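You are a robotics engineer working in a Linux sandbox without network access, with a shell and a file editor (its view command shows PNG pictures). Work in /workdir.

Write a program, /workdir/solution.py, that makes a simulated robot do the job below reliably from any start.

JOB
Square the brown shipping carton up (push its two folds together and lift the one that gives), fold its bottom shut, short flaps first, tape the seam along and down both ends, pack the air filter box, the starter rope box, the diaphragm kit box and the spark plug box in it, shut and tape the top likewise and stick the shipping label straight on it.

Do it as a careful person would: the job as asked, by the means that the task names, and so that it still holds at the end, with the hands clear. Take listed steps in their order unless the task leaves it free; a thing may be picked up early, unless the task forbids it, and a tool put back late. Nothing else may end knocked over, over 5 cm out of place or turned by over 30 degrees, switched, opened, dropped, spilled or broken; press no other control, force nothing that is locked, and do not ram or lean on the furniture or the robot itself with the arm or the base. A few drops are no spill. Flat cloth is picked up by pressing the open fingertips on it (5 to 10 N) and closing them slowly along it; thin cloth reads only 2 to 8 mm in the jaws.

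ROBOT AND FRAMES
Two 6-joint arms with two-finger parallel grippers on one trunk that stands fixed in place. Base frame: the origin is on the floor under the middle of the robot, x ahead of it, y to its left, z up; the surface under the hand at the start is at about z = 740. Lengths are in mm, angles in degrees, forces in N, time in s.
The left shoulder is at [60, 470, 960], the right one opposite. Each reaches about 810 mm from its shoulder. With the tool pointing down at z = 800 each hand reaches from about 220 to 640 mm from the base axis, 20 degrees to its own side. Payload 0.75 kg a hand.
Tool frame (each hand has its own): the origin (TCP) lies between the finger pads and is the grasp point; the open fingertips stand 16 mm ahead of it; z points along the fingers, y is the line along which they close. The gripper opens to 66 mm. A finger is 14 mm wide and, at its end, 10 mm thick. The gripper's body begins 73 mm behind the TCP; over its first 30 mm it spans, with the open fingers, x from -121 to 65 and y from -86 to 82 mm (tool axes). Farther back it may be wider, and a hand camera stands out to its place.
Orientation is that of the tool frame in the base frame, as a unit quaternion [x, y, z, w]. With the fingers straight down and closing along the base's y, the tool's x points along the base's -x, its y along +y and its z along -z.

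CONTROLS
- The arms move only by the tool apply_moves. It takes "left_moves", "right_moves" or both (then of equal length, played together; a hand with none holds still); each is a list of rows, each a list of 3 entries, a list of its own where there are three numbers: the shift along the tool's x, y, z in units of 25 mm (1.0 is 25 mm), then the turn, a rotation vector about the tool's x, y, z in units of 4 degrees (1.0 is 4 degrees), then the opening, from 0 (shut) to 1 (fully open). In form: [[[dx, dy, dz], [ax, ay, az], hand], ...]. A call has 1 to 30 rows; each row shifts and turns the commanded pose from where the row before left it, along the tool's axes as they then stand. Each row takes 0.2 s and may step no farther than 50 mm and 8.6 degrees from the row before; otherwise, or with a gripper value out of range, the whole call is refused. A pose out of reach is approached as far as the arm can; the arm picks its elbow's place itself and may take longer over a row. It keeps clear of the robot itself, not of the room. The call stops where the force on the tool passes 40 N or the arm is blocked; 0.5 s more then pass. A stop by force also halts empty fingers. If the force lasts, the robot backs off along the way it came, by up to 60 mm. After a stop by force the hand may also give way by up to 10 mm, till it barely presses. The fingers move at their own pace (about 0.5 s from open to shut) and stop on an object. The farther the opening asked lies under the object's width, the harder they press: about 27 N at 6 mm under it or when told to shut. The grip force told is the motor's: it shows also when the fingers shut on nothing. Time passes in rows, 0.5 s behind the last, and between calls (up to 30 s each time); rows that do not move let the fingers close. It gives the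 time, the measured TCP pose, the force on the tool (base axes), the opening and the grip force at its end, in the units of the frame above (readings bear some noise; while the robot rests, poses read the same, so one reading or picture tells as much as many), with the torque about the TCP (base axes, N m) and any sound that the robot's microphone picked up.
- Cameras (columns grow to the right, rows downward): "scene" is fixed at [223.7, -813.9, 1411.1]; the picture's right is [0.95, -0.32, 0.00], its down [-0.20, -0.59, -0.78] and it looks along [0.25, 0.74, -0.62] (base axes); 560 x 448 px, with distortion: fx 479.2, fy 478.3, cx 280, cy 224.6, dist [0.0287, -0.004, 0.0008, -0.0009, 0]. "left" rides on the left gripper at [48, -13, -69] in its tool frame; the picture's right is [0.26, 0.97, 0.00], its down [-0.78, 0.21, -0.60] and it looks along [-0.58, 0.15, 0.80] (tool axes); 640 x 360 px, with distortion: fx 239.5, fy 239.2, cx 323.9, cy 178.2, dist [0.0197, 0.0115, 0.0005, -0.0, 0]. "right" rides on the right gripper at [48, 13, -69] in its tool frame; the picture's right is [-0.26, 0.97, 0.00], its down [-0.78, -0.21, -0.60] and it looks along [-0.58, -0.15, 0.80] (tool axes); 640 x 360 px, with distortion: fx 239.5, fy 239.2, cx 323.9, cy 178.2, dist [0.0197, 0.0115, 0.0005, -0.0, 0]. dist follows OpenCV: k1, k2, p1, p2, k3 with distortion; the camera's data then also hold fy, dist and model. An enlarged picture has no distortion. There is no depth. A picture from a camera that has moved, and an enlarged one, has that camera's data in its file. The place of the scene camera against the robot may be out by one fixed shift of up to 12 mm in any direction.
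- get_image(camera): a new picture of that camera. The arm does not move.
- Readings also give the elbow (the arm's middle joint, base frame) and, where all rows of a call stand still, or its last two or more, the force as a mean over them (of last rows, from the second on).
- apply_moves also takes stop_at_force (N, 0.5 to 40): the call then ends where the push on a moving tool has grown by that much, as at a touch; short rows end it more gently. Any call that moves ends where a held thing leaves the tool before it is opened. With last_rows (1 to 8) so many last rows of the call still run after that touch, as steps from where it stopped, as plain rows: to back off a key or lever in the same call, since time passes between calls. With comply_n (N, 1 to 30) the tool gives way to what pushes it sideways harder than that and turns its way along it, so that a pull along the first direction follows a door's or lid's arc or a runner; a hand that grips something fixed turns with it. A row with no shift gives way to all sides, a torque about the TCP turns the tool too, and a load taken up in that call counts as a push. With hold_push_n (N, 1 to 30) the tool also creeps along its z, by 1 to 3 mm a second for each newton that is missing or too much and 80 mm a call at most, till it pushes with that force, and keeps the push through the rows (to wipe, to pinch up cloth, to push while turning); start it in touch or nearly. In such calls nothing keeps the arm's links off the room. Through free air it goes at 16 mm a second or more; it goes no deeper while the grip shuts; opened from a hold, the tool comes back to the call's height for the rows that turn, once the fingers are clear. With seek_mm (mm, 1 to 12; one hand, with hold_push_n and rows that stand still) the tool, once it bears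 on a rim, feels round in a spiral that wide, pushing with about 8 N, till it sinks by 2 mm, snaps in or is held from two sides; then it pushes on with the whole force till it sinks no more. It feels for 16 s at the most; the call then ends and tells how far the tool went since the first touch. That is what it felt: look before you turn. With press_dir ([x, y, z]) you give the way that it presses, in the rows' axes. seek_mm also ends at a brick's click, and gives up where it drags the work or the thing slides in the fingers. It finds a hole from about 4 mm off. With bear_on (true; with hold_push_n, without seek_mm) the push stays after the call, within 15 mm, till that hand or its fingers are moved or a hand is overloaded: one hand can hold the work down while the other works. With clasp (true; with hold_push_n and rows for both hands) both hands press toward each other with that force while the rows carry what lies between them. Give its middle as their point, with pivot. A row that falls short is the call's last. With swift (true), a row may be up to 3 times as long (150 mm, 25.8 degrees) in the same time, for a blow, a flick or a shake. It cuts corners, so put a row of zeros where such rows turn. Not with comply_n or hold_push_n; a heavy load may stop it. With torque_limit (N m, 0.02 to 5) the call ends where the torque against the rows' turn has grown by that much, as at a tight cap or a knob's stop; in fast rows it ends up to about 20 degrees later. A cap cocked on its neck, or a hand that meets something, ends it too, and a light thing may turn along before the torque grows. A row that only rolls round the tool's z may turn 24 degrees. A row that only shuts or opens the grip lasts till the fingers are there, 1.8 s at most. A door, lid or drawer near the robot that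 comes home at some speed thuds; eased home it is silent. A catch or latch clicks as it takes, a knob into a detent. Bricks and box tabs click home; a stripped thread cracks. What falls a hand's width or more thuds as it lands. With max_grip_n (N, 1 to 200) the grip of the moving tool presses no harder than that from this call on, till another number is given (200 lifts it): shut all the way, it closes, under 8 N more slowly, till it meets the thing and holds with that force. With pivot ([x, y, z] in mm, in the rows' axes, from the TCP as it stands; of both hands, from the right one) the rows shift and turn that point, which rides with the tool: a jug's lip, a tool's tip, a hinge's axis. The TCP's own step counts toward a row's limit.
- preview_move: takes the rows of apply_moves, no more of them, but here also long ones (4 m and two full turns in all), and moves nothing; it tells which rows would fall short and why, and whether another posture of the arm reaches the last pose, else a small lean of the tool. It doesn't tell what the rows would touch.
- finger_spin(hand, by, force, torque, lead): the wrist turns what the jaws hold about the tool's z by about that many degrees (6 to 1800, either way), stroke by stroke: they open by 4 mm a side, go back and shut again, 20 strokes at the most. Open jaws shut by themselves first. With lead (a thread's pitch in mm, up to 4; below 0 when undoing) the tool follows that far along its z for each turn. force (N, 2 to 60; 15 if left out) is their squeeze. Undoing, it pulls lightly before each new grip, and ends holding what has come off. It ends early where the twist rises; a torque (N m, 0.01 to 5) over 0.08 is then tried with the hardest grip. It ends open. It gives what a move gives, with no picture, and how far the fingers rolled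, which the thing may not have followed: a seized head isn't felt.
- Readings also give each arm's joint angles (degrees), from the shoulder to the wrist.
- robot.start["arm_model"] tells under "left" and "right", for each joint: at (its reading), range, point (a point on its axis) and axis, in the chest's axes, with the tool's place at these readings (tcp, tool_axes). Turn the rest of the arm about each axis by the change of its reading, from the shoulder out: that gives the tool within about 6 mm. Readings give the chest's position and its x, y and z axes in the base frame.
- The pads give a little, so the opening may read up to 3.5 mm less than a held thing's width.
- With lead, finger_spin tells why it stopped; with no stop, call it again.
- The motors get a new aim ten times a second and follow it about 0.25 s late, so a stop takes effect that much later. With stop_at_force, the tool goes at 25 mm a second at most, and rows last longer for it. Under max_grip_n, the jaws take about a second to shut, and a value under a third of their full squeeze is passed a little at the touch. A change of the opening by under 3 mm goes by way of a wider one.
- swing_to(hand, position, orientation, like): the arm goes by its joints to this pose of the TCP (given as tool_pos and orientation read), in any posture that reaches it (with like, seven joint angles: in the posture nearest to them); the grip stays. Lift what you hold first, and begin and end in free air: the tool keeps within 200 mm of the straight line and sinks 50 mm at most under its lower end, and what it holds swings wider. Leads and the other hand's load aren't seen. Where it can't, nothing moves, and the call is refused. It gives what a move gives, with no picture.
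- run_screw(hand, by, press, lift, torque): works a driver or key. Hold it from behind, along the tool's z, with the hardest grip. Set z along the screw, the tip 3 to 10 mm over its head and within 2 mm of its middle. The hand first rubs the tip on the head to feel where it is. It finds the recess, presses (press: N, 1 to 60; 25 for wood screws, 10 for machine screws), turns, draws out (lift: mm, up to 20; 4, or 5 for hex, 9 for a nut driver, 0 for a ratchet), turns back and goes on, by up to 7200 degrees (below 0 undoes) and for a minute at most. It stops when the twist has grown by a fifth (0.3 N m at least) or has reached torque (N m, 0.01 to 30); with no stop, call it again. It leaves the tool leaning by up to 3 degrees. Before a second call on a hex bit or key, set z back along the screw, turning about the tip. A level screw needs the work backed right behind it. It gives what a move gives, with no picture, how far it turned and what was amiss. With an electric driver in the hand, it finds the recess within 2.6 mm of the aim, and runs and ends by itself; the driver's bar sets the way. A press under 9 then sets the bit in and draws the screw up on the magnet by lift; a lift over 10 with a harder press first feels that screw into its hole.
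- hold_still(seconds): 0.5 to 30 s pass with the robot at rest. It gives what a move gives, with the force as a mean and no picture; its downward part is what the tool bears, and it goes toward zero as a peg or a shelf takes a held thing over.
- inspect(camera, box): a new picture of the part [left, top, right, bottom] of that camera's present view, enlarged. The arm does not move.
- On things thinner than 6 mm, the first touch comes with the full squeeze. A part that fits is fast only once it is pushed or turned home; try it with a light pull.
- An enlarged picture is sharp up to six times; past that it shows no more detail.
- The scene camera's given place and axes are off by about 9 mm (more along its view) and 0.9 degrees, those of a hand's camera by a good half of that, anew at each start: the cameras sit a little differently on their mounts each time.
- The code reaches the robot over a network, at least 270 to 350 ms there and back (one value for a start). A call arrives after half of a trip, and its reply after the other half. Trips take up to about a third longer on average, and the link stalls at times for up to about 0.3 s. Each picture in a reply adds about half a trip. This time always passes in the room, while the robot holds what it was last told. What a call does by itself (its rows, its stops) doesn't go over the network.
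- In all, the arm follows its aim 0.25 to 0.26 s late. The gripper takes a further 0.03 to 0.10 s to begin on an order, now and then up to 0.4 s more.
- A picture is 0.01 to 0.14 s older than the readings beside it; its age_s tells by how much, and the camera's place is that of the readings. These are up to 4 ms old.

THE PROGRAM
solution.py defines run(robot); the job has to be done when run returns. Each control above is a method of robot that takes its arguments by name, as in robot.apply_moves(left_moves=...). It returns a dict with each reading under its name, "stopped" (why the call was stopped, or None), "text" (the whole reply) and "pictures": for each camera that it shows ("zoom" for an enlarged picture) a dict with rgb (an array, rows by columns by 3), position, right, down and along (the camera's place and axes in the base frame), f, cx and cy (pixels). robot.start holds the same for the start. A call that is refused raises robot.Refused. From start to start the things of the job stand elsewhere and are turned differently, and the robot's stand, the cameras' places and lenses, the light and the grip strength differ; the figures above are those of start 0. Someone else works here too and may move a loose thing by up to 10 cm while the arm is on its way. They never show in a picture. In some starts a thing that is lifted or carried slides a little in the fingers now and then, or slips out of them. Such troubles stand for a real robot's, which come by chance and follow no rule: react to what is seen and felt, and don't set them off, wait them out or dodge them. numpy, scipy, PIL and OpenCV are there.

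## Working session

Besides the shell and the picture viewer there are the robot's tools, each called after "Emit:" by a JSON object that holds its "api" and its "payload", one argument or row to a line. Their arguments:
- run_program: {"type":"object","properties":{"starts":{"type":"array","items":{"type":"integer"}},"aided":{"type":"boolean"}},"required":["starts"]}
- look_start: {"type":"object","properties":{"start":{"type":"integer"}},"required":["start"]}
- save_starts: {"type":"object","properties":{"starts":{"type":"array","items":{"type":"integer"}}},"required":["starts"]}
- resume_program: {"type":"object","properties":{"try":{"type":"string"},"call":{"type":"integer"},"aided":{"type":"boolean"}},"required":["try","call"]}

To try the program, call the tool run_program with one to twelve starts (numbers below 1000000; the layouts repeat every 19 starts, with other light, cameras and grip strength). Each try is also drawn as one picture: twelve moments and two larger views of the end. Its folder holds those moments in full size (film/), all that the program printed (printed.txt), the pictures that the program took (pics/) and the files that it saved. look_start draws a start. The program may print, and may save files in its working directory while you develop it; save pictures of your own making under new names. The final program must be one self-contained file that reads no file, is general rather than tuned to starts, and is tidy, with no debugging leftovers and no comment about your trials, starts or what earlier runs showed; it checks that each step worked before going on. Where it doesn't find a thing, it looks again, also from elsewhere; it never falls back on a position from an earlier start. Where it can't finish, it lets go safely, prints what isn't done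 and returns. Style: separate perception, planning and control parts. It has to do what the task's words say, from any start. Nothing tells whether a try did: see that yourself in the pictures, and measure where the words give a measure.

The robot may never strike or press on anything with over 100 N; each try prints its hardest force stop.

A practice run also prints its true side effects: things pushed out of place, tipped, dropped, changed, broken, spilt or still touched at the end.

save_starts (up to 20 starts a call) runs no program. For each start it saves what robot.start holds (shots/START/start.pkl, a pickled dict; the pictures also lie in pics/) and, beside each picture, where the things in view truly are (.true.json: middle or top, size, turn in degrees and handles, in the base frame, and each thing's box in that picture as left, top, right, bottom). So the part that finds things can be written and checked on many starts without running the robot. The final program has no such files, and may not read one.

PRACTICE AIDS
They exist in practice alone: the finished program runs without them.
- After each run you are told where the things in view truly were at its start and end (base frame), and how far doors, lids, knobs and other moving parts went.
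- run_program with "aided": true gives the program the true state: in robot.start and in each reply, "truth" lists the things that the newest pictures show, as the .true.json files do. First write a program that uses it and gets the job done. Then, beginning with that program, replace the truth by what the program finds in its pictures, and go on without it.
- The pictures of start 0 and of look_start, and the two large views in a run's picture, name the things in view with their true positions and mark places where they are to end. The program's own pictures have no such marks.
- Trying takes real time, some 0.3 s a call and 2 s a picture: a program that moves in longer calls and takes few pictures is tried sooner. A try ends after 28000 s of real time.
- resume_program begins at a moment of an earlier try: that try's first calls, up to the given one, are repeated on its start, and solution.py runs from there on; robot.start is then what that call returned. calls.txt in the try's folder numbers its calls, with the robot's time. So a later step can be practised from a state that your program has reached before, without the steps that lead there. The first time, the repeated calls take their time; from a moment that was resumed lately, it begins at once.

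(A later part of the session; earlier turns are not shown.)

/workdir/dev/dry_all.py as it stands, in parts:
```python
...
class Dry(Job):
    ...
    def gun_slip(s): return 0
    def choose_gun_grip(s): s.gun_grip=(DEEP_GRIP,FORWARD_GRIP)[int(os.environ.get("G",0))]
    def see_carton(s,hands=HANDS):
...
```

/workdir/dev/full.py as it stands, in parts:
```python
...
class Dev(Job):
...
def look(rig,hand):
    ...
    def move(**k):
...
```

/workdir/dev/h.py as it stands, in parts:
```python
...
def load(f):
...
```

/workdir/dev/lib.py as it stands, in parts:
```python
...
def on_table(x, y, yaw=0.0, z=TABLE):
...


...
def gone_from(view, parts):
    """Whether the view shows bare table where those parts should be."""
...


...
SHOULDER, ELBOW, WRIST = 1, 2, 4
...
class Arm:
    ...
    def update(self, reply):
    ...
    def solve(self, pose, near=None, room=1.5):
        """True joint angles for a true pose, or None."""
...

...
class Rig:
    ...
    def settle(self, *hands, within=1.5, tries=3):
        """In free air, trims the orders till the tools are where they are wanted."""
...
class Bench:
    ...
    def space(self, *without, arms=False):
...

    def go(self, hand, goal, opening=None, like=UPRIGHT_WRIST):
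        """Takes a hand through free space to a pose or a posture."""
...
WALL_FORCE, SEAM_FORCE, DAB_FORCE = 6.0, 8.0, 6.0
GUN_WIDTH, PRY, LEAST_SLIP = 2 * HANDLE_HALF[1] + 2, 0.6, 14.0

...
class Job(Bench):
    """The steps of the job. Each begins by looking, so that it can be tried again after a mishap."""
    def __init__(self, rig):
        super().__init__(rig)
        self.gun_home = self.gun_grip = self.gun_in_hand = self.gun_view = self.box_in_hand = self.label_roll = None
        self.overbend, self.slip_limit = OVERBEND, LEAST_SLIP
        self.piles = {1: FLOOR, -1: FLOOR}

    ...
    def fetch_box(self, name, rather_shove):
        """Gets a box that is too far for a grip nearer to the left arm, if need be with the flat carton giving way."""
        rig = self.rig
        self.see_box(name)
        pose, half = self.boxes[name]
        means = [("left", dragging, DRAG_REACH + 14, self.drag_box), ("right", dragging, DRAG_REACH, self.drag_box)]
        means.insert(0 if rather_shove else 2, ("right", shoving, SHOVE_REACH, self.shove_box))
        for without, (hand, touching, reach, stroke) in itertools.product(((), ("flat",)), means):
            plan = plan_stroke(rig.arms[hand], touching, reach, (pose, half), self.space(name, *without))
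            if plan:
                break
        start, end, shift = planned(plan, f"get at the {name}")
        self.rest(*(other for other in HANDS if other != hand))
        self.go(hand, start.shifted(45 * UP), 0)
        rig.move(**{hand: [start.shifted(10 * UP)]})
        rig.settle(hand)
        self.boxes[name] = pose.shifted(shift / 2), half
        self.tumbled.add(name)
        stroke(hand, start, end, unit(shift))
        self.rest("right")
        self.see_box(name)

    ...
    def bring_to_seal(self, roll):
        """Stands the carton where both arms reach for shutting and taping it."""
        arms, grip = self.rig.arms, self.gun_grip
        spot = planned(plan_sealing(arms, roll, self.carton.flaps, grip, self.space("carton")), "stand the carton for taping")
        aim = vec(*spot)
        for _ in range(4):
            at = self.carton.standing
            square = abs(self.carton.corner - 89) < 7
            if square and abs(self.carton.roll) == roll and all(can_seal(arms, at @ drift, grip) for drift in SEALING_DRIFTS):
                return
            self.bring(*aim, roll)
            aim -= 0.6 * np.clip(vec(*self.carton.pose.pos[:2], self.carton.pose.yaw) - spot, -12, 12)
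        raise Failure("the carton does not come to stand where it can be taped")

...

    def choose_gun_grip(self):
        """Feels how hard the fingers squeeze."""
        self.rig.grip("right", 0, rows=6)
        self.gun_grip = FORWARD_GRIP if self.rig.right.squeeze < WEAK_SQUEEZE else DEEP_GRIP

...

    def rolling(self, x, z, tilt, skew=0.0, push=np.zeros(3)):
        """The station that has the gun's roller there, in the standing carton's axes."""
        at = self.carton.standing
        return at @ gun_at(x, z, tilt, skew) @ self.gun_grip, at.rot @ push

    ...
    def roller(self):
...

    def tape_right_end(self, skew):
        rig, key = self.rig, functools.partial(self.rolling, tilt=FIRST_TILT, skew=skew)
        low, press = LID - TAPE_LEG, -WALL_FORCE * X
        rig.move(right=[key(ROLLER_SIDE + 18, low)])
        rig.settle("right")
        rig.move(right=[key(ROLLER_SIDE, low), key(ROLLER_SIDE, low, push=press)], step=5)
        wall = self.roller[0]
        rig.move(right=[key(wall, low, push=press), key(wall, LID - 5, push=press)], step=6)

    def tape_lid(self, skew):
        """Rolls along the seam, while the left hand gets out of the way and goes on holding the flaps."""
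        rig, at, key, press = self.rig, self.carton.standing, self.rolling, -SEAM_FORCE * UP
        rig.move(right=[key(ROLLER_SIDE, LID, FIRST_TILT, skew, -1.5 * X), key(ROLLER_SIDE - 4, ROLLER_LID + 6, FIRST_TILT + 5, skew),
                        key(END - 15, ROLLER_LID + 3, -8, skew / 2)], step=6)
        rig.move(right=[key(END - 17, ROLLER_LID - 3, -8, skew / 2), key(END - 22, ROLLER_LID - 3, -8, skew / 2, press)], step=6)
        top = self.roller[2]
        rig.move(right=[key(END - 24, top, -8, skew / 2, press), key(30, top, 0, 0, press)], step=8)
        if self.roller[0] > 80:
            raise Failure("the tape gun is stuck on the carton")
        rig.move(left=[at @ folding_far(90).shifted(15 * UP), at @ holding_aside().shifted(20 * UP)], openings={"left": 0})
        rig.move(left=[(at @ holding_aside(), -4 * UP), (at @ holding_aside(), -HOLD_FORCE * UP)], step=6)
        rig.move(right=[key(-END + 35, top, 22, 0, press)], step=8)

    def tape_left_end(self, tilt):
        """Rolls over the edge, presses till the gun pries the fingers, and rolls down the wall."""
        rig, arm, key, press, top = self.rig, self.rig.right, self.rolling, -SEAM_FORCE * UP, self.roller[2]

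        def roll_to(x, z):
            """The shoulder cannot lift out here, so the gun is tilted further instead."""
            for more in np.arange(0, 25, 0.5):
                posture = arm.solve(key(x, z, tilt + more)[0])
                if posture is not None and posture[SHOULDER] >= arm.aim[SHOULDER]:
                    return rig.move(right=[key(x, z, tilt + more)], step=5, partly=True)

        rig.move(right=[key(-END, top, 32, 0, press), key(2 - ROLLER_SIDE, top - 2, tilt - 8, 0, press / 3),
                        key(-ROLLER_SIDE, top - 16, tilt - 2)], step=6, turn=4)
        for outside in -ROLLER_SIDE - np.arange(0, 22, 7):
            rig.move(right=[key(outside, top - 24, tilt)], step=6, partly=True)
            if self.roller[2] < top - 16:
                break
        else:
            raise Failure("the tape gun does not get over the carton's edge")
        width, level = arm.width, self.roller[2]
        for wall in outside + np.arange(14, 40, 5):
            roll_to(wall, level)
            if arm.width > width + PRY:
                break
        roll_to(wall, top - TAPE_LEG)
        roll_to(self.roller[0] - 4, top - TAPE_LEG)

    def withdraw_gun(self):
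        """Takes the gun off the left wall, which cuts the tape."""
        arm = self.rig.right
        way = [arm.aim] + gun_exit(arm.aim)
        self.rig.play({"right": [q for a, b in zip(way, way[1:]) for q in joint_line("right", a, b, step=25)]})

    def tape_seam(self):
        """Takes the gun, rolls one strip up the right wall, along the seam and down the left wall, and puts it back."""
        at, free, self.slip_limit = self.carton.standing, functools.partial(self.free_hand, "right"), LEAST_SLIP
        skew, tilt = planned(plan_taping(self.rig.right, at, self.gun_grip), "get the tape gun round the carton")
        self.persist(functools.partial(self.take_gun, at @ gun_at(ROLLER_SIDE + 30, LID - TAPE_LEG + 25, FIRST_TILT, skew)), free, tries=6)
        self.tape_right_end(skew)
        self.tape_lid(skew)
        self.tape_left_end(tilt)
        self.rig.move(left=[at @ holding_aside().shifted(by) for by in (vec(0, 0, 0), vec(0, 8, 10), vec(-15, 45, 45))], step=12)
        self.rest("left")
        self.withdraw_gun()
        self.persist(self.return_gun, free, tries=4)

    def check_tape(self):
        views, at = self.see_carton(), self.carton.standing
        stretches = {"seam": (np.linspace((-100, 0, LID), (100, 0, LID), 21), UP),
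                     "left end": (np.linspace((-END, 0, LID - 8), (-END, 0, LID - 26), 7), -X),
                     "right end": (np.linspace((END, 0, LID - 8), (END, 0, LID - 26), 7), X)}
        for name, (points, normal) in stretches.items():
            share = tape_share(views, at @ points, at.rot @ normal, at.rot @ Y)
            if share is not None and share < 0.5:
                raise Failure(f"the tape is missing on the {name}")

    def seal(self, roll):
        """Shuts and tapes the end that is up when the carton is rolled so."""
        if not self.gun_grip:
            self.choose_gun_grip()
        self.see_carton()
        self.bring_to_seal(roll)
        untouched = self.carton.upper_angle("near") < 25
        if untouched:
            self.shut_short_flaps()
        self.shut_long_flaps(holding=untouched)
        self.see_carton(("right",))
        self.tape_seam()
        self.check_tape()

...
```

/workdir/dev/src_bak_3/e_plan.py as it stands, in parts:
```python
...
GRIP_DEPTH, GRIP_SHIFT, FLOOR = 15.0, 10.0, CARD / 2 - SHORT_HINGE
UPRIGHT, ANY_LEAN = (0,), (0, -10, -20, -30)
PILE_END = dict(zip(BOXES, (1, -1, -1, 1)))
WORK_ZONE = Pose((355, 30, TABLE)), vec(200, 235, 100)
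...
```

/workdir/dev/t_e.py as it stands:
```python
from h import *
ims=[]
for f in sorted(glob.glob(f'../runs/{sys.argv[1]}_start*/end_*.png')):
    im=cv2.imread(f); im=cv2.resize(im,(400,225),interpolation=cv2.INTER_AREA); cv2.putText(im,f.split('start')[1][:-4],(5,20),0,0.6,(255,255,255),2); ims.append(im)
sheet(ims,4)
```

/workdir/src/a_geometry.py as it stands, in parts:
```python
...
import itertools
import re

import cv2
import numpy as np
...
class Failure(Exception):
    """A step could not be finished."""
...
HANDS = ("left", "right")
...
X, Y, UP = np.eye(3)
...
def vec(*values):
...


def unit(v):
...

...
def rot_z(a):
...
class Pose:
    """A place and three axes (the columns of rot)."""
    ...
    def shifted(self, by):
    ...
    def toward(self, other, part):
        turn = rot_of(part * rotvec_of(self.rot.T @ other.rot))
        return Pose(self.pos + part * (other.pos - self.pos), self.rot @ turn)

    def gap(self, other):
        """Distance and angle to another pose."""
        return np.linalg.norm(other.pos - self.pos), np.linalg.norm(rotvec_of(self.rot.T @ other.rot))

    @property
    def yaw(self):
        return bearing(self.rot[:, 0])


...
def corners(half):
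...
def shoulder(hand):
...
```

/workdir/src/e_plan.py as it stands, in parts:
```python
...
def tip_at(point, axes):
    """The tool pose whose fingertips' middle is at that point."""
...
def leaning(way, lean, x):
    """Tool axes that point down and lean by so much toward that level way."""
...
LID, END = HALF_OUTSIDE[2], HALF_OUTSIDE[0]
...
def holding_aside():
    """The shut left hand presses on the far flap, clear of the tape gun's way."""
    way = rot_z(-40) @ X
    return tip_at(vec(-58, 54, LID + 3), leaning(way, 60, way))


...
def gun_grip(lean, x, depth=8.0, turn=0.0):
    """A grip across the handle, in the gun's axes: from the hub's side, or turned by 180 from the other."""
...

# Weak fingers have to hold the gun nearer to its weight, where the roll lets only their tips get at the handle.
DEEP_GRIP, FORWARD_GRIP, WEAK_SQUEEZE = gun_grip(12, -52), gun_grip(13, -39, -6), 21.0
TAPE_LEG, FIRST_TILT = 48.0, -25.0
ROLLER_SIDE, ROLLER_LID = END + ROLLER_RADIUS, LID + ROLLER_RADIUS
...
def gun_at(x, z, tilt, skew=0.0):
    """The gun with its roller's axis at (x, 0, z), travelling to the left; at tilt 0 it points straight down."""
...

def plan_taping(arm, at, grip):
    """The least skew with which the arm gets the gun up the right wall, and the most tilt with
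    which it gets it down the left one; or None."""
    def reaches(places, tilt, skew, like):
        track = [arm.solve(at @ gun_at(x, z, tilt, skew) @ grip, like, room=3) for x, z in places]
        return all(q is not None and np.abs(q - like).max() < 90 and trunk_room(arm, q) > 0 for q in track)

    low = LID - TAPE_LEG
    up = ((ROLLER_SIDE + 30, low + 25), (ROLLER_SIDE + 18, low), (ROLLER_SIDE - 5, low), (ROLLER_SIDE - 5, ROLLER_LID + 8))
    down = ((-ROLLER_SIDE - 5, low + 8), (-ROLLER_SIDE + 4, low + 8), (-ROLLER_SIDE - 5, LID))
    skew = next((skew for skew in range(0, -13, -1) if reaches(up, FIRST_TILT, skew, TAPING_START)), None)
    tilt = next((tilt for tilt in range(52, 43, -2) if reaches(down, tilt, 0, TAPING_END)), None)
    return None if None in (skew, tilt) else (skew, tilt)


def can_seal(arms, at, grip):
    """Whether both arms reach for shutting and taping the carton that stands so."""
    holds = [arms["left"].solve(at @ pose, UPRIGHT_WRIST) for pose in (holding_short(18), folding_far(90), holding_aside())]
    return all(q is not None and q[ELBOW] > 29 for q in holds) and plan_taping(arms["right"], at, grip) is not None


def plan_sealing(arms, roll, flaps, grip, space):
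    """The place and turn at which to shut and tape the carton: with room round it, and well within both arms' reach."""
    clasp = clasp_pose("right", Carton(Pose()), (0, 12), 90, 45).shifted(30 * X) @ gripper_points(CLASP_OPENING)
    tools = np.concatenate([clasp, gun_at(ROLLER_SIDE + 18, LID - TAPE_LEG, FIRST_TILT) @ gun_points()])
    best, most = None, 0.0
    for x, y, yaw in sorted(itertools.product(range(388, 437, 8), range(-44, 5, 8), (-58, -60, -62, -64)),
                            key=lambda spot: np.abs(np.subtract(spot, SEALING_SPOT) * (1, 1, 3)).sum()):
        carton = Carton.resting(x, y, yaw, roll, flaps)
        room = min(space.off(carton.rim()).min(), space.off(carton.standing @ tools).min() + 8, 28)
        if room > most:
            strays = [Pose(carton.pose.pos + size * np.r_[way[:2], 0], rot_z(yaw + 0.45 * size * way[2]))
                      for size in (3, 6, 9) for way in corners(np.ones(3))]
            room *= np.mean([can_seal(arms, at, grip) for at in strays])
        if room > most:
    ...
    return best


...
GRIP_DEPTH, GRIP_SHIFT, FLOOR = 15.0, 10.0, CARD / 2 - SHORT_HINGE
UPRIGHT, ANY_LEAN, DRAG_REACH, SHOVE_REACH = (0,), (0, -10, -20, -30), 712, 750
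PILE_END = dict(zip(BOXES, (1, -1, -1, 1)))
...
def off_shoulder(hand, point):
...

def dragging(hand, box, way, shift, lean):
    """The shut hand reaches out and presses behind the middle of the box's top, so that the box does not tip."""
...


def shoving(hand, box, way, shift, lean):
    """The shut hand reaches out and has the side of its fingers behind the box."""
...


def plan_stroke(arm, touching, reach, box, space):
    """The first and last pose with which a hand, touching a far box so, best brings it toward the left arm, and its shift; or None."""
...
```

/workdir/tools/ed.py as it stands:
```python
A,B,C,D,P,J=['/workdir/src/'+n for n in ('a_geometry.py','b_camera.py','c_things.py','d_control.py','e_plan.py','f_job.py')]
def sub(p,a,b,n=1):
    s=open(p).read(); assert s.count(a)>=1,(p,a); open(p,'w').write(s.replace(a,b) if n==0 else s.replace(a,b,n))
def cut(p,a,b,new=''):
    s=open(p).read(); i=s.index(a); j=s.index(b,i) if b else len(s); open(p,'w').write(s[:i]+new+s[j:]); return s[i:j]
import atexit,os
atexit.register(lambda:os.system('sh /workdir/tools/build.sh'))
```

```bash
cd /workdir; sed -n 1,25p src/a_geometry.py; PYTHONPATH=tools python3 - <<'E'
from ed import *
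sub(P,'''    way = rot_z(-40) @ X
    return tip_at(vec(-58, 54, LID + 3), leaning(way, 60, way))''','''    way = rot_z(-55) @ X
    return tip_at(vec(-58, 56, LID + 3), leaning(way, 60, way))''')
cut(P,'# Weak fingers have to hold','TAPE_LEG, FIRST','''class GunStyle(typing.NamedTuple):
    """A grip on the tape gun, its tilts on the left wall (the best first), and how far that wall is to pry the fingers open."""
    grip: Pose
    tilts: range
    pry: float


# Weak fingers have to hold the gun nearer to its weight, where the roll lets only their tips get
# at the handle, and they have to push it more squarely against the wall.
STRONG_STYLE = GunStyle(gun_grip(12, -52), range(52, 43, -2), 0.6)
WEAK_STYLE, WEAK_SQUEEZE = GunStyle(gun_grip(18, -39, -7), range(68, 57, -2), 1.4), 21.0
''')
sub(P,'def plan_taping(arm, at, grip):','def plan_taping(arm, at, style):')
sub(P,'at @ gun_at(x, z, tilt, skew) @ grip, like','at @ gun_at(x, z, tilt, skew) @ style.grip, like')
sub(P,'for tilt in range(52, 43, -2) if','for tilt in style.tilts if')
sub(P,'def can_seal(arms, at, grip):','def can_seal(arms, at, style):')
sub(P,'plan_taping(arms["right"], at, grip)','plan_taping(arms["right"], at, style)')
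sub(P,'def plan_sealing(arms, roll, flaps, grip, space):','def plan_sealing(arms, roll, flaps, style, space):')
sub(P,'can_seal(arms, at, grip) for at in strays','can_seal(arms, at, style) for at in strays')
sub(J,'self.gun_home = self.gun_grip = self.gun_in_hand','self.gun_home = self.style = self.gun_in_hand')
sub(J,'arms, grip = self.rig.arms, self.gun_grip','arms, style = self.rig.arms, self.style')
sub(J,'self.carton.flaps, grip, self.space("carton"))','self.carton.flaps, style, self.space("carton"))')
sub(J,'at @ drift, grip)','at @ drift, style)')
sub(J,'def choose_gun_grip(self):','def choose_style(self):')
sub(J,'self.gun_grip = FORWARD_GRIP if self.rig.right.squeeze < WEAK_SQUEEZE else DEEP_GRIP','self.style = WEAK_STYLE if self.rig.right.squeeze < WEAK_SQUEEZE else STRONG_STYLE')
sub(J,'plan_taping(self.rig.right, at, self.gun_grip)','plan_taping(self.rig.right, at, self.style)')
sub(J,'''        if not self.gun_grip:
            self.choose_gun_grip()''','''        if not self.style:
            self.choose_style()''')
sub(J,'self.gun_grip','self.style.grip',0)
cut(J,'    def rolling(self','    @property\n    def roller','''    def rolling(self, x, z, tilt, skew=0.0, push=np.zeros(3), twist=0.0):
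        """The station that has the gun's roller there, in the standing carton's axes, with the fingers twisted so against the handle."""
        at, grip = self.carton.standing, self.style.grip
        return at @ gun_at(x, z, tilt, skew) @ Pose(grip.pos, rot_z(twist) @ grip.rot), at.rot @ push

''')
cut(J,'    def tape_right_end','    def tape_lid','''    def tape_right_end(self, skew):
        """Rolls up the wall. A gun that pries the fingers open lags behind them, so they go on a little."""
        rig, key = self.rig, functools.partial(self.rolling, tilt=FIRST_TILT, skew=skew)
        low, press, width = LID - TAPE_LEG, -WALL_FORCE * X, rig.right.width
        rig.move(right=[key(ROLLER_SIDE + 18, low)])
        rig.settle("right")
        rig.move(right=[key(ROLLER_SIDE, low), key(ROLLER_SIDE, low, push=press)], step=5)
        wall = self.roller[0]
        rig.move(right=[key(wall, low, push=press), key(wall, LID - 5, push=press)], step=6)
        lag = min(5 * (rig.right.width - width), 14)
        if lag > 4:
            rig.move(right=[key(wall, LID - 5 + lag, push=press)], step=6)

''')
cut(J,'    def tape_left_end','    def withdraw_gun','''    def tape_left_end(self, tilt):
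        """Rolls over the edge, presses till the gun pries the fingers, and rolls down the wall."""
        rig, arm, key, press, top = self.rig, self.rig.right, self.rolling, -SEAM_FORCE * UP, self.roller[2]

        def roll_to(x, z, twist=0.0):
            """The shoulder cannot lift out here, so the gun is tilted further instead."""
            for more in np.arange(0, 25, 0.5):
                posture = arm.solve(key(x, z, tilt + more, twist=twist)[0])
                if posture is not None and posture[SHOULDER] >= arm.aim[SHOULDER]:
                    return rig.move(right=[key(x, z, tilt + more, twist=twist)], step=5, partly=True)

        rig.move(right=[key(-END, top, tilt - 20, 0, press), key(2 - ROLLER_SIDE, top - 2, tilt - 8, 0, press / 3),
                        key(-ROLLER_SIDE, top - 16, tilt - 2)], step=6, turn=4)
        for outside in -ROLLER_SIDE - np.arange(0, 22, 7):
            rig.move(right=[key(outside, top - 24, tilt)], step=6, partly=True)
            if self.roller[2] < top - 16:
                break
        else:
            raise Failure("the tape gun does not get over the carton's edge")
        width, level, twist = arm.width, self.roller[2], 0.0
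        for wall in outside + np.arange(14, 40, 5):
            roll_to(wall, level)
            if arm.width > width + FIRST_PRY:
                break
        while arm.width < width + self.style.pry and twist < 15:
            twist += 3
            roll_to(wall, level, twist)
        roll_to(wall, top - TAPE_LEG, twist + 4 * (self.style.pry - FIRST_PRY))
        roll_to(self.roller[0] - 4, top - TAPE_LEG, twist)

''')
sub(J,'GUN_WIDTH, PRY, LEAST_SLIP','GUN_WIDTH, FIRST_PRY, LEAST_SLIP')
sub(J,'''            if share is not None and share < 0.5:
''','''            if share is not None and share < 0.5:
                self.style = self.style._replace(pry=self.style.pry + 0.5)
''')
# boxes
cut(P,'def dragging(','def shoving(','''def dragging(hand, box, way, shift, lean, steady=1.4):
    """The shut hand reaches out and presses on the box's top, so many of its heights behind its leading edge that it does not tip."""
    pose, half = box
    ahead, back = (np.min((half[:2] - inset) / (np.abs(way @ pose.rot[:, :2]) + 1e-6)) for inset in (0, 9))
    point = pose.pos + half[2] * UP + (shift - np.clip(2 * steady * half[2] - ahead, -back, back)) * way
    out = unit((point - shoulder(hand)) * (1, 1, 0))
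    return tip_at(point, leaning(out, lean, -out))


''')
sub(J,'''        for without, (hand, touching, reach, stroke) in itertools.product(((), ("flat",)), means):
''','''        stretches = [(hand, functools.partial(dragging, steady=steady), FULL_REACH, self.drag_box) for steady in (1.4, 1.0, 0.5) for hand in HANDS]
        for without, (hand, touching, reach, stroke) in (way for these in (means, stretches) for way in itertools.product(((), ("flat",)), these)):
''')
sub(P,'UPRIGHT, ANY_LEAN, DRAG_REACH, SHOVE_REACH = (0,), (0, -10, -20, -30), 712, 750','UPRIGHT, ANY_LEAN = (0,), (0, -10, -20, -30)\nDRAG_REACH, FULL_REACH, SHOVE_REACH = 712, 744, 750')
sub(J,'''        self.boxes[name] = pose.shifted(shift / 2), half
        self.tumbled.add(name)
        stroke(hand, start, end, unit(shift))
''','''        if not gone_from(rig.look(hand), [pose @ corners(half)]):
            self.boxes[name] = pose.shifted(shift / 2), half
            self.tumbled.add(name)
            rig.move(**{hand: [start.shifted(10 * UP)]})
            rig.settle(hand)
            stroke(hand, start, end, unit(shift))
''')
sub(J,'''        self.go(hand, start.shifted(45 * UP), 0)
        rig.move(**{hand: [start.shifted(10 * UP)]})
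        rig.settle(hand)
''','''        self.go(hand, start.shifted(45 * UP), 0)
''')
sub(A,'import re\n','import re\nimport typing\n')
E
sed -i 's/def choose_gun_grip(s): s.gun_grip=(DEEP_GRIP,FORWARD_GRIP)/def choose_style(s): s.style=(STRONG_STYLE,WEAK_STYLE)/' dev/dry_all.py; cat dev/dry_all.py | cut -c1-200; grep -n "^HANDS" src/a_geometry.py
```

```text
"""Squares up, tapes, packs, shuts and labels a shipping carton with two arms.

Parts: geometry and kinematics, perception, control, planning, and the job's steps.
Lengths are in mm, angles in degrees, forces in N; places are in the base frame.
"""
import contextlib
import functools
import itertools
import re

import cv2
import numpy as np
from scipy.ndimage import map_coordinates
from scipy.optimize import least_squares
from scipy.spatial.distance import cdist
from scipy.spatial.transform import Rotation


class Failure(Exception):
    """A step could not be finished."""


# ======================================================================================
# Geometry and kinematics
# ======================================================================================
"""kinematic dry run of the whole job on true layouts: python3 dry_all.py LAST k..."""
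import sys,traceback
from h import *
from lay import things
import lib
src=open('dry.py').read(); exec(src[src.index('class Mock'):src.index('run,name=')])
STIFFNESS[:]=1e6
lib.gone_from=lambda *a:False; lib.box_in_carton=lambda *a:True
Rig.look=lambda s,h:True
class Dry(Job):
    def calibrate_arms(s):
        T=s.T; c=T.get('carton',dict(centre=[430,10],yaw=-90)); s.rest(*HANDS); flat=on_table(*c['centre'][:2],c['yaw'])
        s.search('f',lambda v:1,[vec(400,-70,TABLE)],('right',),420)
        for h in ('right','left'):
            for q in calibration_postures(s.rig.arms[h],flat@(FLAT_MIDDLE,0,5)): s.go(h,q)
            s.rest(h)
        s.flat=flat
    def survey(s):
        T=s.T; o=[s.look_at('left',t,370,62) for t in [vec(330,450,TABLE),vec(480,320,TABLE),vec(600,80,TABLE)]]; s.rest('left')
        o+=[s.look_at('right',t,370,55) for t in [vec(620,-200,TABLE),s.flat.pos+(70,-400,0)]]; s.rest('right')
        if not all(o): s.o.append(str(o))
        t=T['shipping label']; s.label=on_table(*t['centre'][:2],t['yaw'],LABEL_LEVEL)
        t=T.get('red tape gun',dict(centre=[s.flat.pos[0]+44,s.flat.pos[1]-401],yaw=10)); s.gun=on_table(*t['centre'][:2],t['yaw'],GUN_LEVEL)
        s.boxes={n:(on_table(*T[n]['centre'][:2],T[n]['yaw'],TABLE+BOXES[n][2]),BOXES[n]) for n in BOXES}
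        s.table=TableMap([]); P=s.table.PLACES; s.bare=(P[...,0]>min(290,s.flat.pos[0]-120))&(P[...,0]<s.flat.pos[0]+250)&(P[...,1]<s.label.pos[1]+740)
        fx=max(s.flat.pos[0]+265,max(b[0].pos[0] for b in s.boxes.values())+40); s.board=[(Pose((fx+b+100,s.label.pos[1]+335,TABLE)),vec(100,250,H)) for b,H in((0,60),(25,130),(60,280))]
    def see_box(s,n,view=None):
        if not view: s.search(n,lambda v:1,[s.boxes[n][0].pos],('left',),260)
    def see_flat(s): s.search('flat',lambda v:1,[s.flat@(FLAT_MIDDLE,0,0)],('right','left'),380)
    def gun_slip(s): return 0
    def choose_style(s): s.style=(STRONG_STYLE,WEAK_STYLE)[int(os.environ.get("G",0))]
    def see_carton(s,hands=HANDS):
        o=[s.look_at(h,s.carton.pose.pos,370,50,0) for h in hands]
        if not all(o): s.o.append(f'noview{o}')
        if s.carton.roll!=-90: s.carton.corner=90.
    def see_gun(s): s.search('gun',lambda v:1,[s.gun.pos],('right',),270)
    def search(s,what,find,*a):
        super().search(what,lambda v:1,*a); return s.label
    def holds(s,*a): return True
    def press_folds(s,f,*st,**k): super().press_folds(f,*st,**k); return -.5*st[-1][0]
    def check_tape(s): s.see_carton()
    def check_label(s): s.see_carton(); s.search('l',0,[s.carton.pose.pos+LID*UP],HANDS,280)
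    def fetch_box(s,n,rather_shove):
        p=s.boxes[n][0].pos; super().fetch_box(n,rather_shove); P,H=s.boxes[n]; s.boxes[n]=(P.shifted(P.pos-p),H); s.o.append(f'{s.how} {n[:3]}{p[:2].astype(int)}{s.boxes[n][0].pos[:2].astype(int)}')
    def drag_box(s,h,a,b,w): super().drag_box(h,a,b,w); s.how='drag'+h[0]; s.mv=(a,b,w)
    def shove_box(s,h,a,b,w): super().shove_box(h,a,b,w); s.how='shove'; s.mv=(a,b,w)
    def put_box_down(s,*a):
        n=s.box_in_hand[0]; super().put_box_down(*a); s.o.append(n[:3])
    def slide_flat(s,p): s.o.append(f'slide{(p.pos-s.flat.pos)[:2].astype(int)}'); super().slide_flat(p)
    def carry(s,*a):
        r=super().carry(*a)
        if not r: s.o.append(f'nocarry{a}')
        return r
class Rb: pass
_play=Rig.play
def play(rig,tracks,*a,**k):
    names=[f.name for f in traceback.extract_stack() if hasattr(Job,f.name) and f.name not in('go','search','rest','look_at')]; who=(names or ['-'])[-1]
    if job.table and 'go' not in [f.name for f in traceback.extract_stack()]:
        B={'board':job.board,'gun':job.gun_blocks(),'feeder':[(job.label@Pose(FEEDER),FEEDER_HALF),(job.label,LABEL_HALF)],'box':list(job.boxes.values())}
        for n,b in B.items():
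            if not b or (n,who) in(('gun','lift_gun'),('gun','put_gun_down'),('feeder','peel_label'),('box','take_box'),('box','put_box_down'),("box","drag_box"),("box","shove_box"),("box","fetch_box"
            sp=Space(b)
            for h,t in tracks.items():
                arm=rig.arms[h]; c=min((sp.off(p)-r).min() for p,r in(arm_balls(h,q,arm.opening,arm.load) for q in t))
                if c<15: job.near[f'{who}/{n}/{h[0]}']=min(c,job.near.get(f'{who}/{n}/{h[0]}',99))
    return _play(rig,tracks,*a,**k)
Rig.play=play
for k in map(int,sys.argv[2:]):
    Rb.start=pickle.load(open(f'/workdir/shots/{k}/start.pkl','rb')); m=Mock(Rig(Rb),0,{}); job=Dry(Rig(m)); job.T=things(k); job.o=[]; job.near={}; t=time.time()
    for name,step in job.steps()[:int(sys.argv[1])+1]:
        try: step()
        except Failure as e: job.o.append(f'FAIL {name}: {e} @'+'>'.join(f.name for f in traceback.extract_tb(e.__traceback__)[1:])); break
    print(k,f't{m.t:.0f} c{time.time()-t:.0f}',*job.o,*[f'{a}={b:.0f}' for a,b in job.near.items()],flush=True)
29:HANDS = ("left", "right")
```

```bash
cd /workdir; PYTHONPATH=tools python3 - <<'E'
from ed import *
sub(J,'''        if not gone_from(rig.look(hand), [pose @ corners(half)]):
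            self.boxes[name] = pose.shifted(shift / 2), half
            self.tumbled.add(name)
            rig.move(**{hand: [start.shifted(10 * UP)]})
            rig.settle(hand)
            stroke(hand, start, end, unit(shift))
''','''        rig.move(**{hand: [start.shifted(10 * UP)]})
        rig.settle(hand)
        self.boxes[name] = pose.shifted(shift / 2), half
        self.tumbled.add(name)
        stroke(hand, start, end, unit(shift))
''')
E
cd dev; cat > t.py <<'E'
from h import *
d=pickle.load(open('../runs/075_start57/ck_s2.pkl','rb')); rig=d['rig']; job=Job(rig); vars(job).update(d['state']['job'])
name='air filter box'; half=job.boxes[name][1]; job.boxes={name:job.boxes[name]}
for x,y,yaw in ((636,23,-37),(640,10,50),(655,10,-37),(660,0,50),(640,-30,0),(650,-40,90),(665,-20,0)):
    pose=on_table(x,y,yaw,757); o=[]
    for hand,t,reach in [("left",dragging,726),("right",dragging,712),("right",shoving,750)]+[(h,functools.partial(dragging,steady=s),FULL_REACH) for s in (1.4,1,.5) for h in HANDS]:
        p=plan_stroke(rig.arms[hand],t,reach,(pose,half),job.space(name)); o.append(p and p[2][:2].round().astype(int).tolist())
    print(x,y,yaw,round(off_shoulder('left',pose.pos)),round(off_shoulder('right',pose.pos)),o)
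E
python3 t.py & G=1 timeout 500 python3 dry_all.py 99 9; wait
```

```text
636 23 -37 729 758 [None, None, None, [-161, 135], None, [-161, 135], None, [-161, 135], [-132, 28]]
640 10 50 740 753 [None, None, None, [-4, 240], None, [-116, 210], [-87, -25], [-153, 165], [-103, 22]]
655 10 -37 752 764 [None, None, None, None, None, [-164, 176], None, [-164, 176], [-120, 10]]
660 0 50 762 762 [None, None, None, None, None, None, None, [-101, -29], [-104, -16]]
640 -30 0 766 728 [None, None, None, None, [-184, 154], None, [-184, 154], [-184, 154], [-184, 154]]
650 -40 90 780 730 [None, None, None, None, [-184, 154], None, [-184, 154], None, [-184, 154]]
665 -20 0 779 754 [None, None, None, None, None, None, [-97, -41], None, [-201, 131]]Traceback (most recent call last):
  File "/workdir/dev/dry_all.py", line 71, in <module>
    try: step()
         ~~~~^^
  File "/workdir/dev/lib.py", line 2848, in stick_label
    self.peel_label()
    ~~~~~~~~~~~~~~~^^
  File "/workdir/dev/lib.py", line 2808, in peel_label
    if find_label(rig.look("right"), near=self.label.pos):
       ~~~~~~~~~~^^^^^^^^^^^^^^^^^^^^^^^^^^^^^^^^^^^^^^^^
  File "/workdir/dev/lib.py", line 803, in find_label
    for blob, place in patches(view, "white", level, 93, near):
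                       ~~~~~~~^^^^^^^^^^^^^^^^^^^^^^^^^^^^^^^^
  File "/workdir/dev/lib.py", line 750, in patches
    gaps = 1 + int(gaps * size * view.focal[0] / max(view.pose.pos[2] - level, 110))
                                 ^^^^^^^^^^
AttributeError: 'bool' object has no attribute 'focal'
```

```bash
cd /workdir/dev; sed -i 's/^lib.gone_from=lambda \*a:False;/lib.find_label=lambda *a,**k:None; lib.gone_from=lambda *a:False;/' dry_all.py
```

```text
(no output)
```

Emit:
{"api": "run_program", "payload": {
  "starts": [66,57],
  "aided": true
}}

```text
start 66: the program ran to its end; ended at 2029 s after 897 calls; force stops 0; side effects: none; picture: runs/076_start66/film.png
truly, at the start (base frame, mm): brown shipping carton middle [443.0, 7.0, 742.0], turned -95.0 degrees; air filter box middle [364.0, 311.0, 757.0], turned 65.0 degrees; brown shipping carton inside top [398.0, 11.0, 818.0], turned -95.0 degrees; starter rope box middle [639.0, -85.0, 755.0], turned 177.0 degrees; diaphragm kit box middle [417.0, 197.0, 751.0], turned 171.0 degrees; spark plug box middle [650.0, 86.0, 753.0], turned -91.0 degrees; shipping label middle [698.0, -257.0, 815.0], turned -82.0 degrees; brown shipping carton left bottom flap middle [361.0, 50.0, 748.0], turned to 0.0 degrees (shut 90.0, open 0.0); brown shipping carton left wall middle [446.0, 42.0, 748.0], turned to 2.0 degrees (shut 90.0, open 0.0); brown shipping carton front bottom flap middle [354.0, 15.0, 742.0], turned to 0.0 degrees (shut 90.0, open 0.0); brown shipping carton left top flap middle [530.0, 34.0, 748.0], turned to 0.0 degrees (shut 90.0, open 0.0); rope pulley middle [670.0, -970.0, 753.0], turned -65.0 degrees; brown shipping carton front top flap middle [531.0, -1.0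, 742.0], turned to 0.0 degrees (shut 90.0, open 0.0); shim board middle [560.0, -1095.0, 749.0], turned -90.0 degrees
truly, at the end (base frame, mm): brown shipping carton middle [472.0, 98.0, 792.0], turned -93.0 degrees; shipping label middle [369.0, 99.0, 845.0], turned -3.0 degrees; red tape gun middle [418.0, -391.0, 769.0], turned 18.0 degrees; brown shipping carton left wall middle [400.0, 210.0, 792.0], turned to 87.5 degrees (shut 90.0, open 0.0); brown shipping carton left top flap middle [400.0, 172.0, 839.0], turned to 89.8 degrees (shut 90.0, open 0.0); brown shipping carton back top flap middle [357.0, 97.0, 843.0], turned to 90.1 degrees (shut 90.0, open 0.0); brown shipping carton front top flap middle [434.0, 100.0, 843.0], turned to 90.1 degrees (shut 90.0, open 0.0)
truly, parts that move: brown shipping carton left bottom flap turns from 90 (shut) to 0 (open) degrees: 0 at the start, 0 to 111.7 on the way, 89.7 at the end; brown shipping carton left wall turns from 90 (shut) to 0 (open) degrees: 2 at the start, 2 to 135 on the way, 87.5 at the end; brown shipping carton front bottom flap turns from 90 (shut) to 0 (open) degrees: 0 at the start, -1.5 to 90.7 on the way, 90 at the end; brown shipping carton left top flap turns from 90 (shut) to 0 (open) degrees: 0 at the start, 0 to 106.8 on the way, 89.8 at the end; brown shipping carton front top flap turns from 90 (shut) to 0 (open) degrees: 0 at the start, -40.7 to 90.3 on the way, 90.1 at the end; brown shipping carton back bottom flap turns from 90 (shut) to 0 (open) degrees: 0 at the start, -1.5 to 90.3 on the way, 90 at the end; brown shipping carton back wall turns from 90 (shut) to 0 (open) degrees: 178 at the start, 45 to 178 on the way, 92.5 at the end; brown shipping carton back top flap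 turns from 90 (shut) to 0 (open) degrees: 0 at the start, -38.4 to 90.4 on the way, 90.1 at the end
Mishap: the tape is missing on the seam.
Mishap: stopped in row 27 (right hand): the held thing left the tool; the commanded pose is now the measured one.
Mishap: the tape gun does not come back to its place.
steps done to 13

start 57: the program ran to its end; ended at 2314 s after 1083 calls; force stops 0; side effects: none; picture: runs/076_start57/film.png
truly, at the start (base frame, mm): brown shipping carton middle [392.0, -119.0, 742.0], turned -68.0 degrees; air filter box middle [629.0, -78.0, 757.0], turned -34.0 degrees; brown shipping carton inside top [350.0, -136.0, 818.0], turned -68.0 degrees; starter rope box middle [482.0, 85.0, 755.0], turned -110.0 degrees; diaphragm kit box middle [554.0, 179.0, 751.0], turned -163.0 degrees; spark plug box middle [322.0, 76.0, 753.0], turned 12.0 degrees; shipping label middle [681.0, -361.0, 815.0], turned -113.0 degrees; brown shipping carton back wall middle [448.0, -258.0, 751.0], turned to 178.0 degrees (shut 90.0, open 0.0); brown shipping carton back bottom flap middle [365.0, -292.0, 751.0], turned to 0.0 degrees (shut 90.0, open 0.0); brown shipping carton left wall middle [378.0, -87.0, 748.0], turned to 2.0 degrees (shut 90.0, open 0.0); brown shipping carton left top flap middle [457.0, -55.0, 748.0], turned to 0.0 degrees (shut 90.0, open 0.0); brown shipping carton back top flap middle [530.0, -225.0, 751.0], turned to 0.0 degrees (shut 90.0, open 0.0); brown shipping carton left bottom flap middle [300.0, -119.0, 748.0], turned to 0.0 degrees (shut 90.0, open 0.0); brown shipping carton front top flap middle [474.0, -86.0, 742.0], turned to 0.0 degrees (shut 90.0, open 0.0); red tape gun middle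 [493.0, -553.0, 769.0], turned -6.0 degrees; brown shipping carton front bottom flap middle [309.0, -153.0, 742.0], turned to 0.0 degrees (shut 90.0, open 0.0)
truly, at the end (base frame, mm): brown shipping carton middle [474.0, 97.0, 792.0], turned -93.0 degrees; shipping label middle [370.0, 99.0, 845.0], turned -3.0 degrees; red tape gun middle [494.0, -545.0, 769.0], turned -3.0 degrees; brown shipping carton left wall middle [402.0, 209.0, 792.0], turned to 87.5 degrees (shut 90.0, open 0.0); brown shipping carton left top flap middle [402.0, 171.0, 839.0], turned to 89.7 degrees (shut 90.0, open 0.0); brown shipping carton back top flap middle [358.0, 96.0, 843.0], turned to 90.0 degrees (shut 90.0, open 0.0); brown shipping carton front top flap middle [436.0, 99.0, 843.0], turned to 90.0 degrees (shut 90.0, open 0.0)
truly, parts that move: brown shipping carton back wall turns from 90 (shut) to 0 (open) degrees: 178 at the start, 45 to 178 on the way, 92.5 at the end; brown shipping carton back bottom flap turns from 90 (shut) to 0 (open) degrees: 0 at the start, -1.5 to 90.3 on the way, 90 at the end; brown shipping carton left wall turns from 90 (shut) to 0 (open) degrees: 2 at the start, 2 to 135 on the way, 87.5 at the end; brown shipping carton left top flap turns from 90 (shut) to 0 (open) degrees: 0 at the start, 0 to 104.6 on the way, 89.7 at the end; brown shipping carton back top flap turns from 90 (shut) to 0 (open) degrees: 0 at the start, -41.3 to 90.4 on the way, 90 at the end; brown shipping carton left bottom flap turns from 90 (shut) to 0 (open) degrees: 0 at the start, 0 to 111.2 on the way, 89.7 at the end; brown shipping carton front top flap turns from 90 (shut) to 0 (open) degrees: 0 at the start, -39.9 to 90.3 on the way, 90 at the end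; brown shipping carton front bottom flap turns from 90 (shut) to 0 (open) degrees: 0 at the start, -1.5 to 90.6 on the way, 90 at the end
Mishap: the tape is missing on the seam.
Mishap: stopped in row 12 (right hand): the held thing left the tool; the commanded pose is now the measured one.
Mishap: the tape gun has slid in the fingers.
Mishap: the tape gun has slid in the fingers.
/workdir/dev/h.py:86: UserWarning: Optimal rotation is not uniquely or poorly defined for the given sets of vectors.
  A,B=np.array(pts,float).transpose(1,0,2); R=Rotation.align_vectors(B-B.mean(0),A-A.mean(0))[0].as_matrix()
Mishap: the tape is missing on the left end.
Mishap: the tape is missing on the left end.
steps done to 13
```

```bash
cd /workdir; for s in 66 57; do grep  "roller\|FAIL\|slip\|tape_seam\|fetch" runs/076_start$s/notes.txt | cut -c1-140 | head -48; done; cd dev; python3 t_e.py 076
```

```text
[99 t222 c28] fetch_box spa sta[638 -84]-3(-1,1,-0) spa[524 258]98(-2,1,1) air[300 330]90(0,-1,1) dia[380 380]90(-1,1,0) gun 1,2,1 label 2,-
[139 t314 c36] fetch_box sta sta[563  23]7(-1,1,-0) air[300 330]90(0,-1,1) dia[380 380]90(-1,1,0) spa[450 320]90(-1,2,0) gun 1,2,1 label 2,-
[151 t343 c42] fetch_box sta sta[554 266]25(-1,2,-0) air[300 330]90(0,-1,1) dia[380 380]90(-1,1,0) spa[450 320]90(-1,2,0) gun 1,2,1 label 2,
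[278 t636 c65] gun_slip  1.9902474323450627
[280 t643 c65] gun_slip  3.1918788552742874
[293 t673 c66]   roller true[-65.   6.  64.] t24 s3 bel[-69.   2.  65.] t23 w21.7 285:rip 286:rip 288:rip 289:snap, rip
[296 t682 c66]   roller true[-125.    2.   52.] t66 s9 bel[-128.   -0.   51.] t66 w21.7 294:snap
[298 t684 c66]   roller true[-127.    1.   40.] t67 s9 bel[-130.   -1.   40.] t68 w21.7 
[300 t686 c66]   roller true[-127.   -4.   31.] t69 s11 bel[-124.   -3.   40.] t73 w22.8 
[302 t688 c66]   roller true[-127.   -4.   28.] t71 s12 bel[-121.   -4.   45.] t78 w23.5 
[304 t690 c66]   roller true[-127.   -7.   15.] t69 s13 bel[-119.   -7.   34.] t77 w23.7 
[306 t692 c66]   roller true[-128.    3.    9.] t64 s11 bel[-119.   -1.   28.] t72 w23.7 
[311 t711 c69] gun_slip  28.212545227911583
[315 t721 c69] gun_slip  13.272384899552044
[321 t728 c69] tape_seam  true K[415 -32 866] y-63 Z[0 0] c88 B[90 90 90 90] T[-0 -0 2 -0] err [-1.  0.  1.] 1.5 
[327 t738 c70] FAIL in check_tape the tape is missing on the seam
[365 t813 c80] gun_slip  1.845003052556861
[367 t820 c80] gun_slip  8.731312545596221
[379 t849 c81]   roller true[-68.  11.  64.] t23 s1 bel[-71.   4.  65.] t23 w22.1 370:rip 371:rip 374:rip 375:rip 378:snap, rip
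[382 t858 c81]   roller true[-124.    4.   54.] t66 s2 bel[-128.    2.   54.] t67 w22.1 380:rip, rip
[384 t860 c81]   roller true[-128.    2.   42.] t67 s2 bel[-132.   -0.   43.] t68 w22.1 
[386 t862 c81]   roller true[-128.    1.   25.] t68 s4 bel[-124.   -2.   41.] t74 w23.1 385:rip
[388 t864 c81]   roller true[-128.    1.   22.] t69 s6 bel[-121.   -3.   47.] t78 w24.1 
[390 t866 c81]   roller true[-129.   -2.   10.] t68 s6 bel[-118.   -4.   41.] t80 w24.7 
[392 t868 c81]   roller true[-133.   11.   -1.] t60 s5 bel[-117.    5.   27.] t72 w24.9 
[397 t887 c82] gun_slip  4.130525260657811
[399 t895 c82] FAIL in put_gun_down stopped in row 27 (right hand): the held thing left the tool; the commanded pose is now the measured one
[543 t1237 c134] gun_slip  0.5010102623571818
[548 t1246 c135] gun_slip  0.3452096159499855
[554 t1253 c135] tape_seam  true K[414 -32 866] y-63 Z[0 0] c88 B[90 90 90 90] T[-0 -0 2 -0] err [2. 1. 1.] 0.9 
[763 t1731 c227] gun_slip  3.256052300624695
[765 t1738 c227] gun_slip  4.451019455449078
[777 t1768 c228]   roller true[-71.   9.  63.] t23 s0 bel[-72.   1.  63.] t23 w21.8 768:rip 769:snap, rip 772:snap, rip 773:rip, rip 774:rip
[780 t1777 c228]   roller true[-131.    8.   44.] t61 s3 bel[-127.    0.   49.] t64 w22.2 778:rip, rip
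[782 t1779 c228]   roller true[-128.    7.   31.] t62 s2 bel[-129.   -1.   42.] t66 w22.4 
[784 t1781 c228]   roller true[-128.    2.   28.] t66 s4 bel[-127.   -3.   43.] t71 w23.0 
[786 t1783 c228]   roller true[-127.    1.   17.] t65 s4 bel[-122.   -6.   40.] t73 w23.7 
[788 t1784 c228]   roller true[-127.    1.   14.] t66 s5 bel[-119.   -6.   47.] t78 w24.7 787:rip
[790 t1786 c228]   roller true[-128.   -2.    5.] t66 s6 bel[-117.   -8.   40.] t78 w25.3 789:rip
[792 t1788 c228]   roller true[-133.   11.   -5.] t57 s5 bel[-117.    2.   29.] t70 w25.3 
[798 t1811 c231] gun_slip  32.70867579756852
[803 t1823 c233] gun_slip  108.18237462111477
[805 t1827 c235] gun_slip  63.216750633049244
[809 t1834 c235] gun_slip  6.563108069098015
[815 t1841 c236] tape_seam  true K[424 -37 792] y-66 Z[0 0] c88 B[90 90 90 90] T[90 90 90 90] err [-0.  1.  0.] -0.1 
[116 t269 c35] fetch_box air air[619 -12]137(-4,3,-0) spa[310 290]0(-7,2,0) dia[420 300]0(-7,3,1) sta[510 310]90(-4,4,0) gun -5,1,1 label -3
[128 t303 c38] fetch_box air air[600  36]126(-4,3,0) spa[310 290]0(-7,2,0) dia[420 300]0(-7,3,1) sta[510 310]90(-4,4,0) gun -5,1,1 label -3,
[139 t332 c47] fetch_box air air[475 170]127(-4,4,-1) spa[310 290]0(-7,2,0) dia[420 300]0(-7,3,1) sta[510 310]90(-4,4,0) gun -5,1,1 label -3
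[272 t630 c66] gun_slip  2.653859429425952
[274 t638 c67] gun_slip  12.032972745458459
[288 t669 c67]   roller true[-66.   8.  64.] t23 s5 bel[-69.   2.  66.] t23 w21.7 
[291 t679 c67]   roller true[-128.   -8.   46.] t64 s7 bel[-130.   -1.   51.] t65 w21.7 
[293 t681 c68]   roller true[-129.   -9.   41.] t66 s7 bel[-130.   -0.   46.] t67 w21.7 
[295 t683 c68]   roller true[-128.  -11.   28.] t68 s9 bel[-124.   -2.   46.] t74 w22.8 
[297 t684 c68]   roller true[-127.  -12.   25.] t69 s11 bel[-119.   -5.   52.] t79 w23.9 
[299 t686 c68]   roller true[-128.  -12.   11.] t66 s11 bel[-117.   -5.   39.] t76 w23.9 
[301 t688 c68]   roller true[-128.   -3.    4.] t62 s10 bel[-117.    0.   30.] t72 w23.9 
[306 t708 c70] gun_slip  17.014759929655742
[311 t721 c73] gun_slip  97.17362880977372
[313 t726 c75] gun_slip  47.90071640273182
[315 t729 c75] gun_slip  3.123821114533229
[321 t736 c75] tape_seam  no carton 
[327 t747 c77] FAIL in check_tape the tape is missing on the seam
[365 t825 c87] gun_slip  4.235728757681395
[367 t833 c87] gun_slip  1.3747748140923788
[380 t862 c88]   roller true[-71.   4.  64.] t22 s2 bel[-73.   1.  68.] t23 w21.7 371:rip 372:rip 375:rip 376:rip, rip 379:rip, rip, rip
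[383 t872 c88]   roller true[-126.    3.   52.] t64 s4 bel[-128.    1.   55.] t66 w21.6 381:rip, rip
[385 t873 c88]   roller true[-128.   -0.   44.] t66 s4 bel[-130.   -1.   49.] t68 w21.6 
[387 t876 c88]   roller true[-127.   -5.   43.] t72 s6 bel[-127.   -2.   52.] t75 w22.5 
[389 t877 c88]   roller true[-129.   -5.   39.] t73 s7 bel[-124.   -4.   57.] t79 w22.9 388:rip
[391 t879 c88]   roller true[-128.   -6.   39.] t75 s8 bel[-122.   -6.   64.] t84 w23.6 
[393 t881 c88]   roller true[-127.   -8.   32.] t75 s9 bel[-122.   -6.   59.] t84 w23.6 
[395 t883 c88]   roller true[-129.    5.   20.] t66 s7 bel[-119.    1.   45.] t75 w23.7 394:rip
[400 t903 c89] gun_slip  6.524523968623391
[402 t911 c91] gun_slip  24.625206511086827
[405 t916 c93] gun_slip  20.501699850166837
[408 t920 c93] gun_slip  1.792194448075847
[414 t927 c93] tape_seam  true K[429 -25 866] y-60 Z[0 0] c88 B[90 90 90 90] T[-0 -0 -0 2] err [-2.  1.  1.] 0.4 
[626 t1420 c154] gun_slip  2.9210856790830975
[651 t1460 c161] gun_slip  2.3176027380256734
[656 t1466 c162] gun_slip  2.062383320328209
[675 t1490 c163] gun_slip  1.432229203195449
[677 t1498 c165] gun_slip  21.311152404221556
[678 t1498 c165] gun_slip  0.08506829525726797
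[683 t1511 c166] gun_slip  10.23731445262801
[701 t1534 c167] gun_slip  3.1474988583373236
[703 t1542 c169] gun_slip  21.717748982427587
[705 t1546 c169] gun_slip  1.834971629712809
[710 t1557 c170] gun_slip  3.2780181491318916
[729 t1581 c171] gun_slip  2.3930642537001283
[731 t1589 c172] gun_slip  6.317962641063512
[745 t1622 c172]   roller true[-53.   6.  63.] t29 s0 bel[-69.   1.  59.] t25 w22.8 737:rip 740:snap, rip 741:rip, rip 744:rip, rip, rip
[748 t1630 c172]   roller true[-128.    4.   36.] t63 s1 bel[-126.    2.   41.] t66 w21.7 746:rip, rip
```

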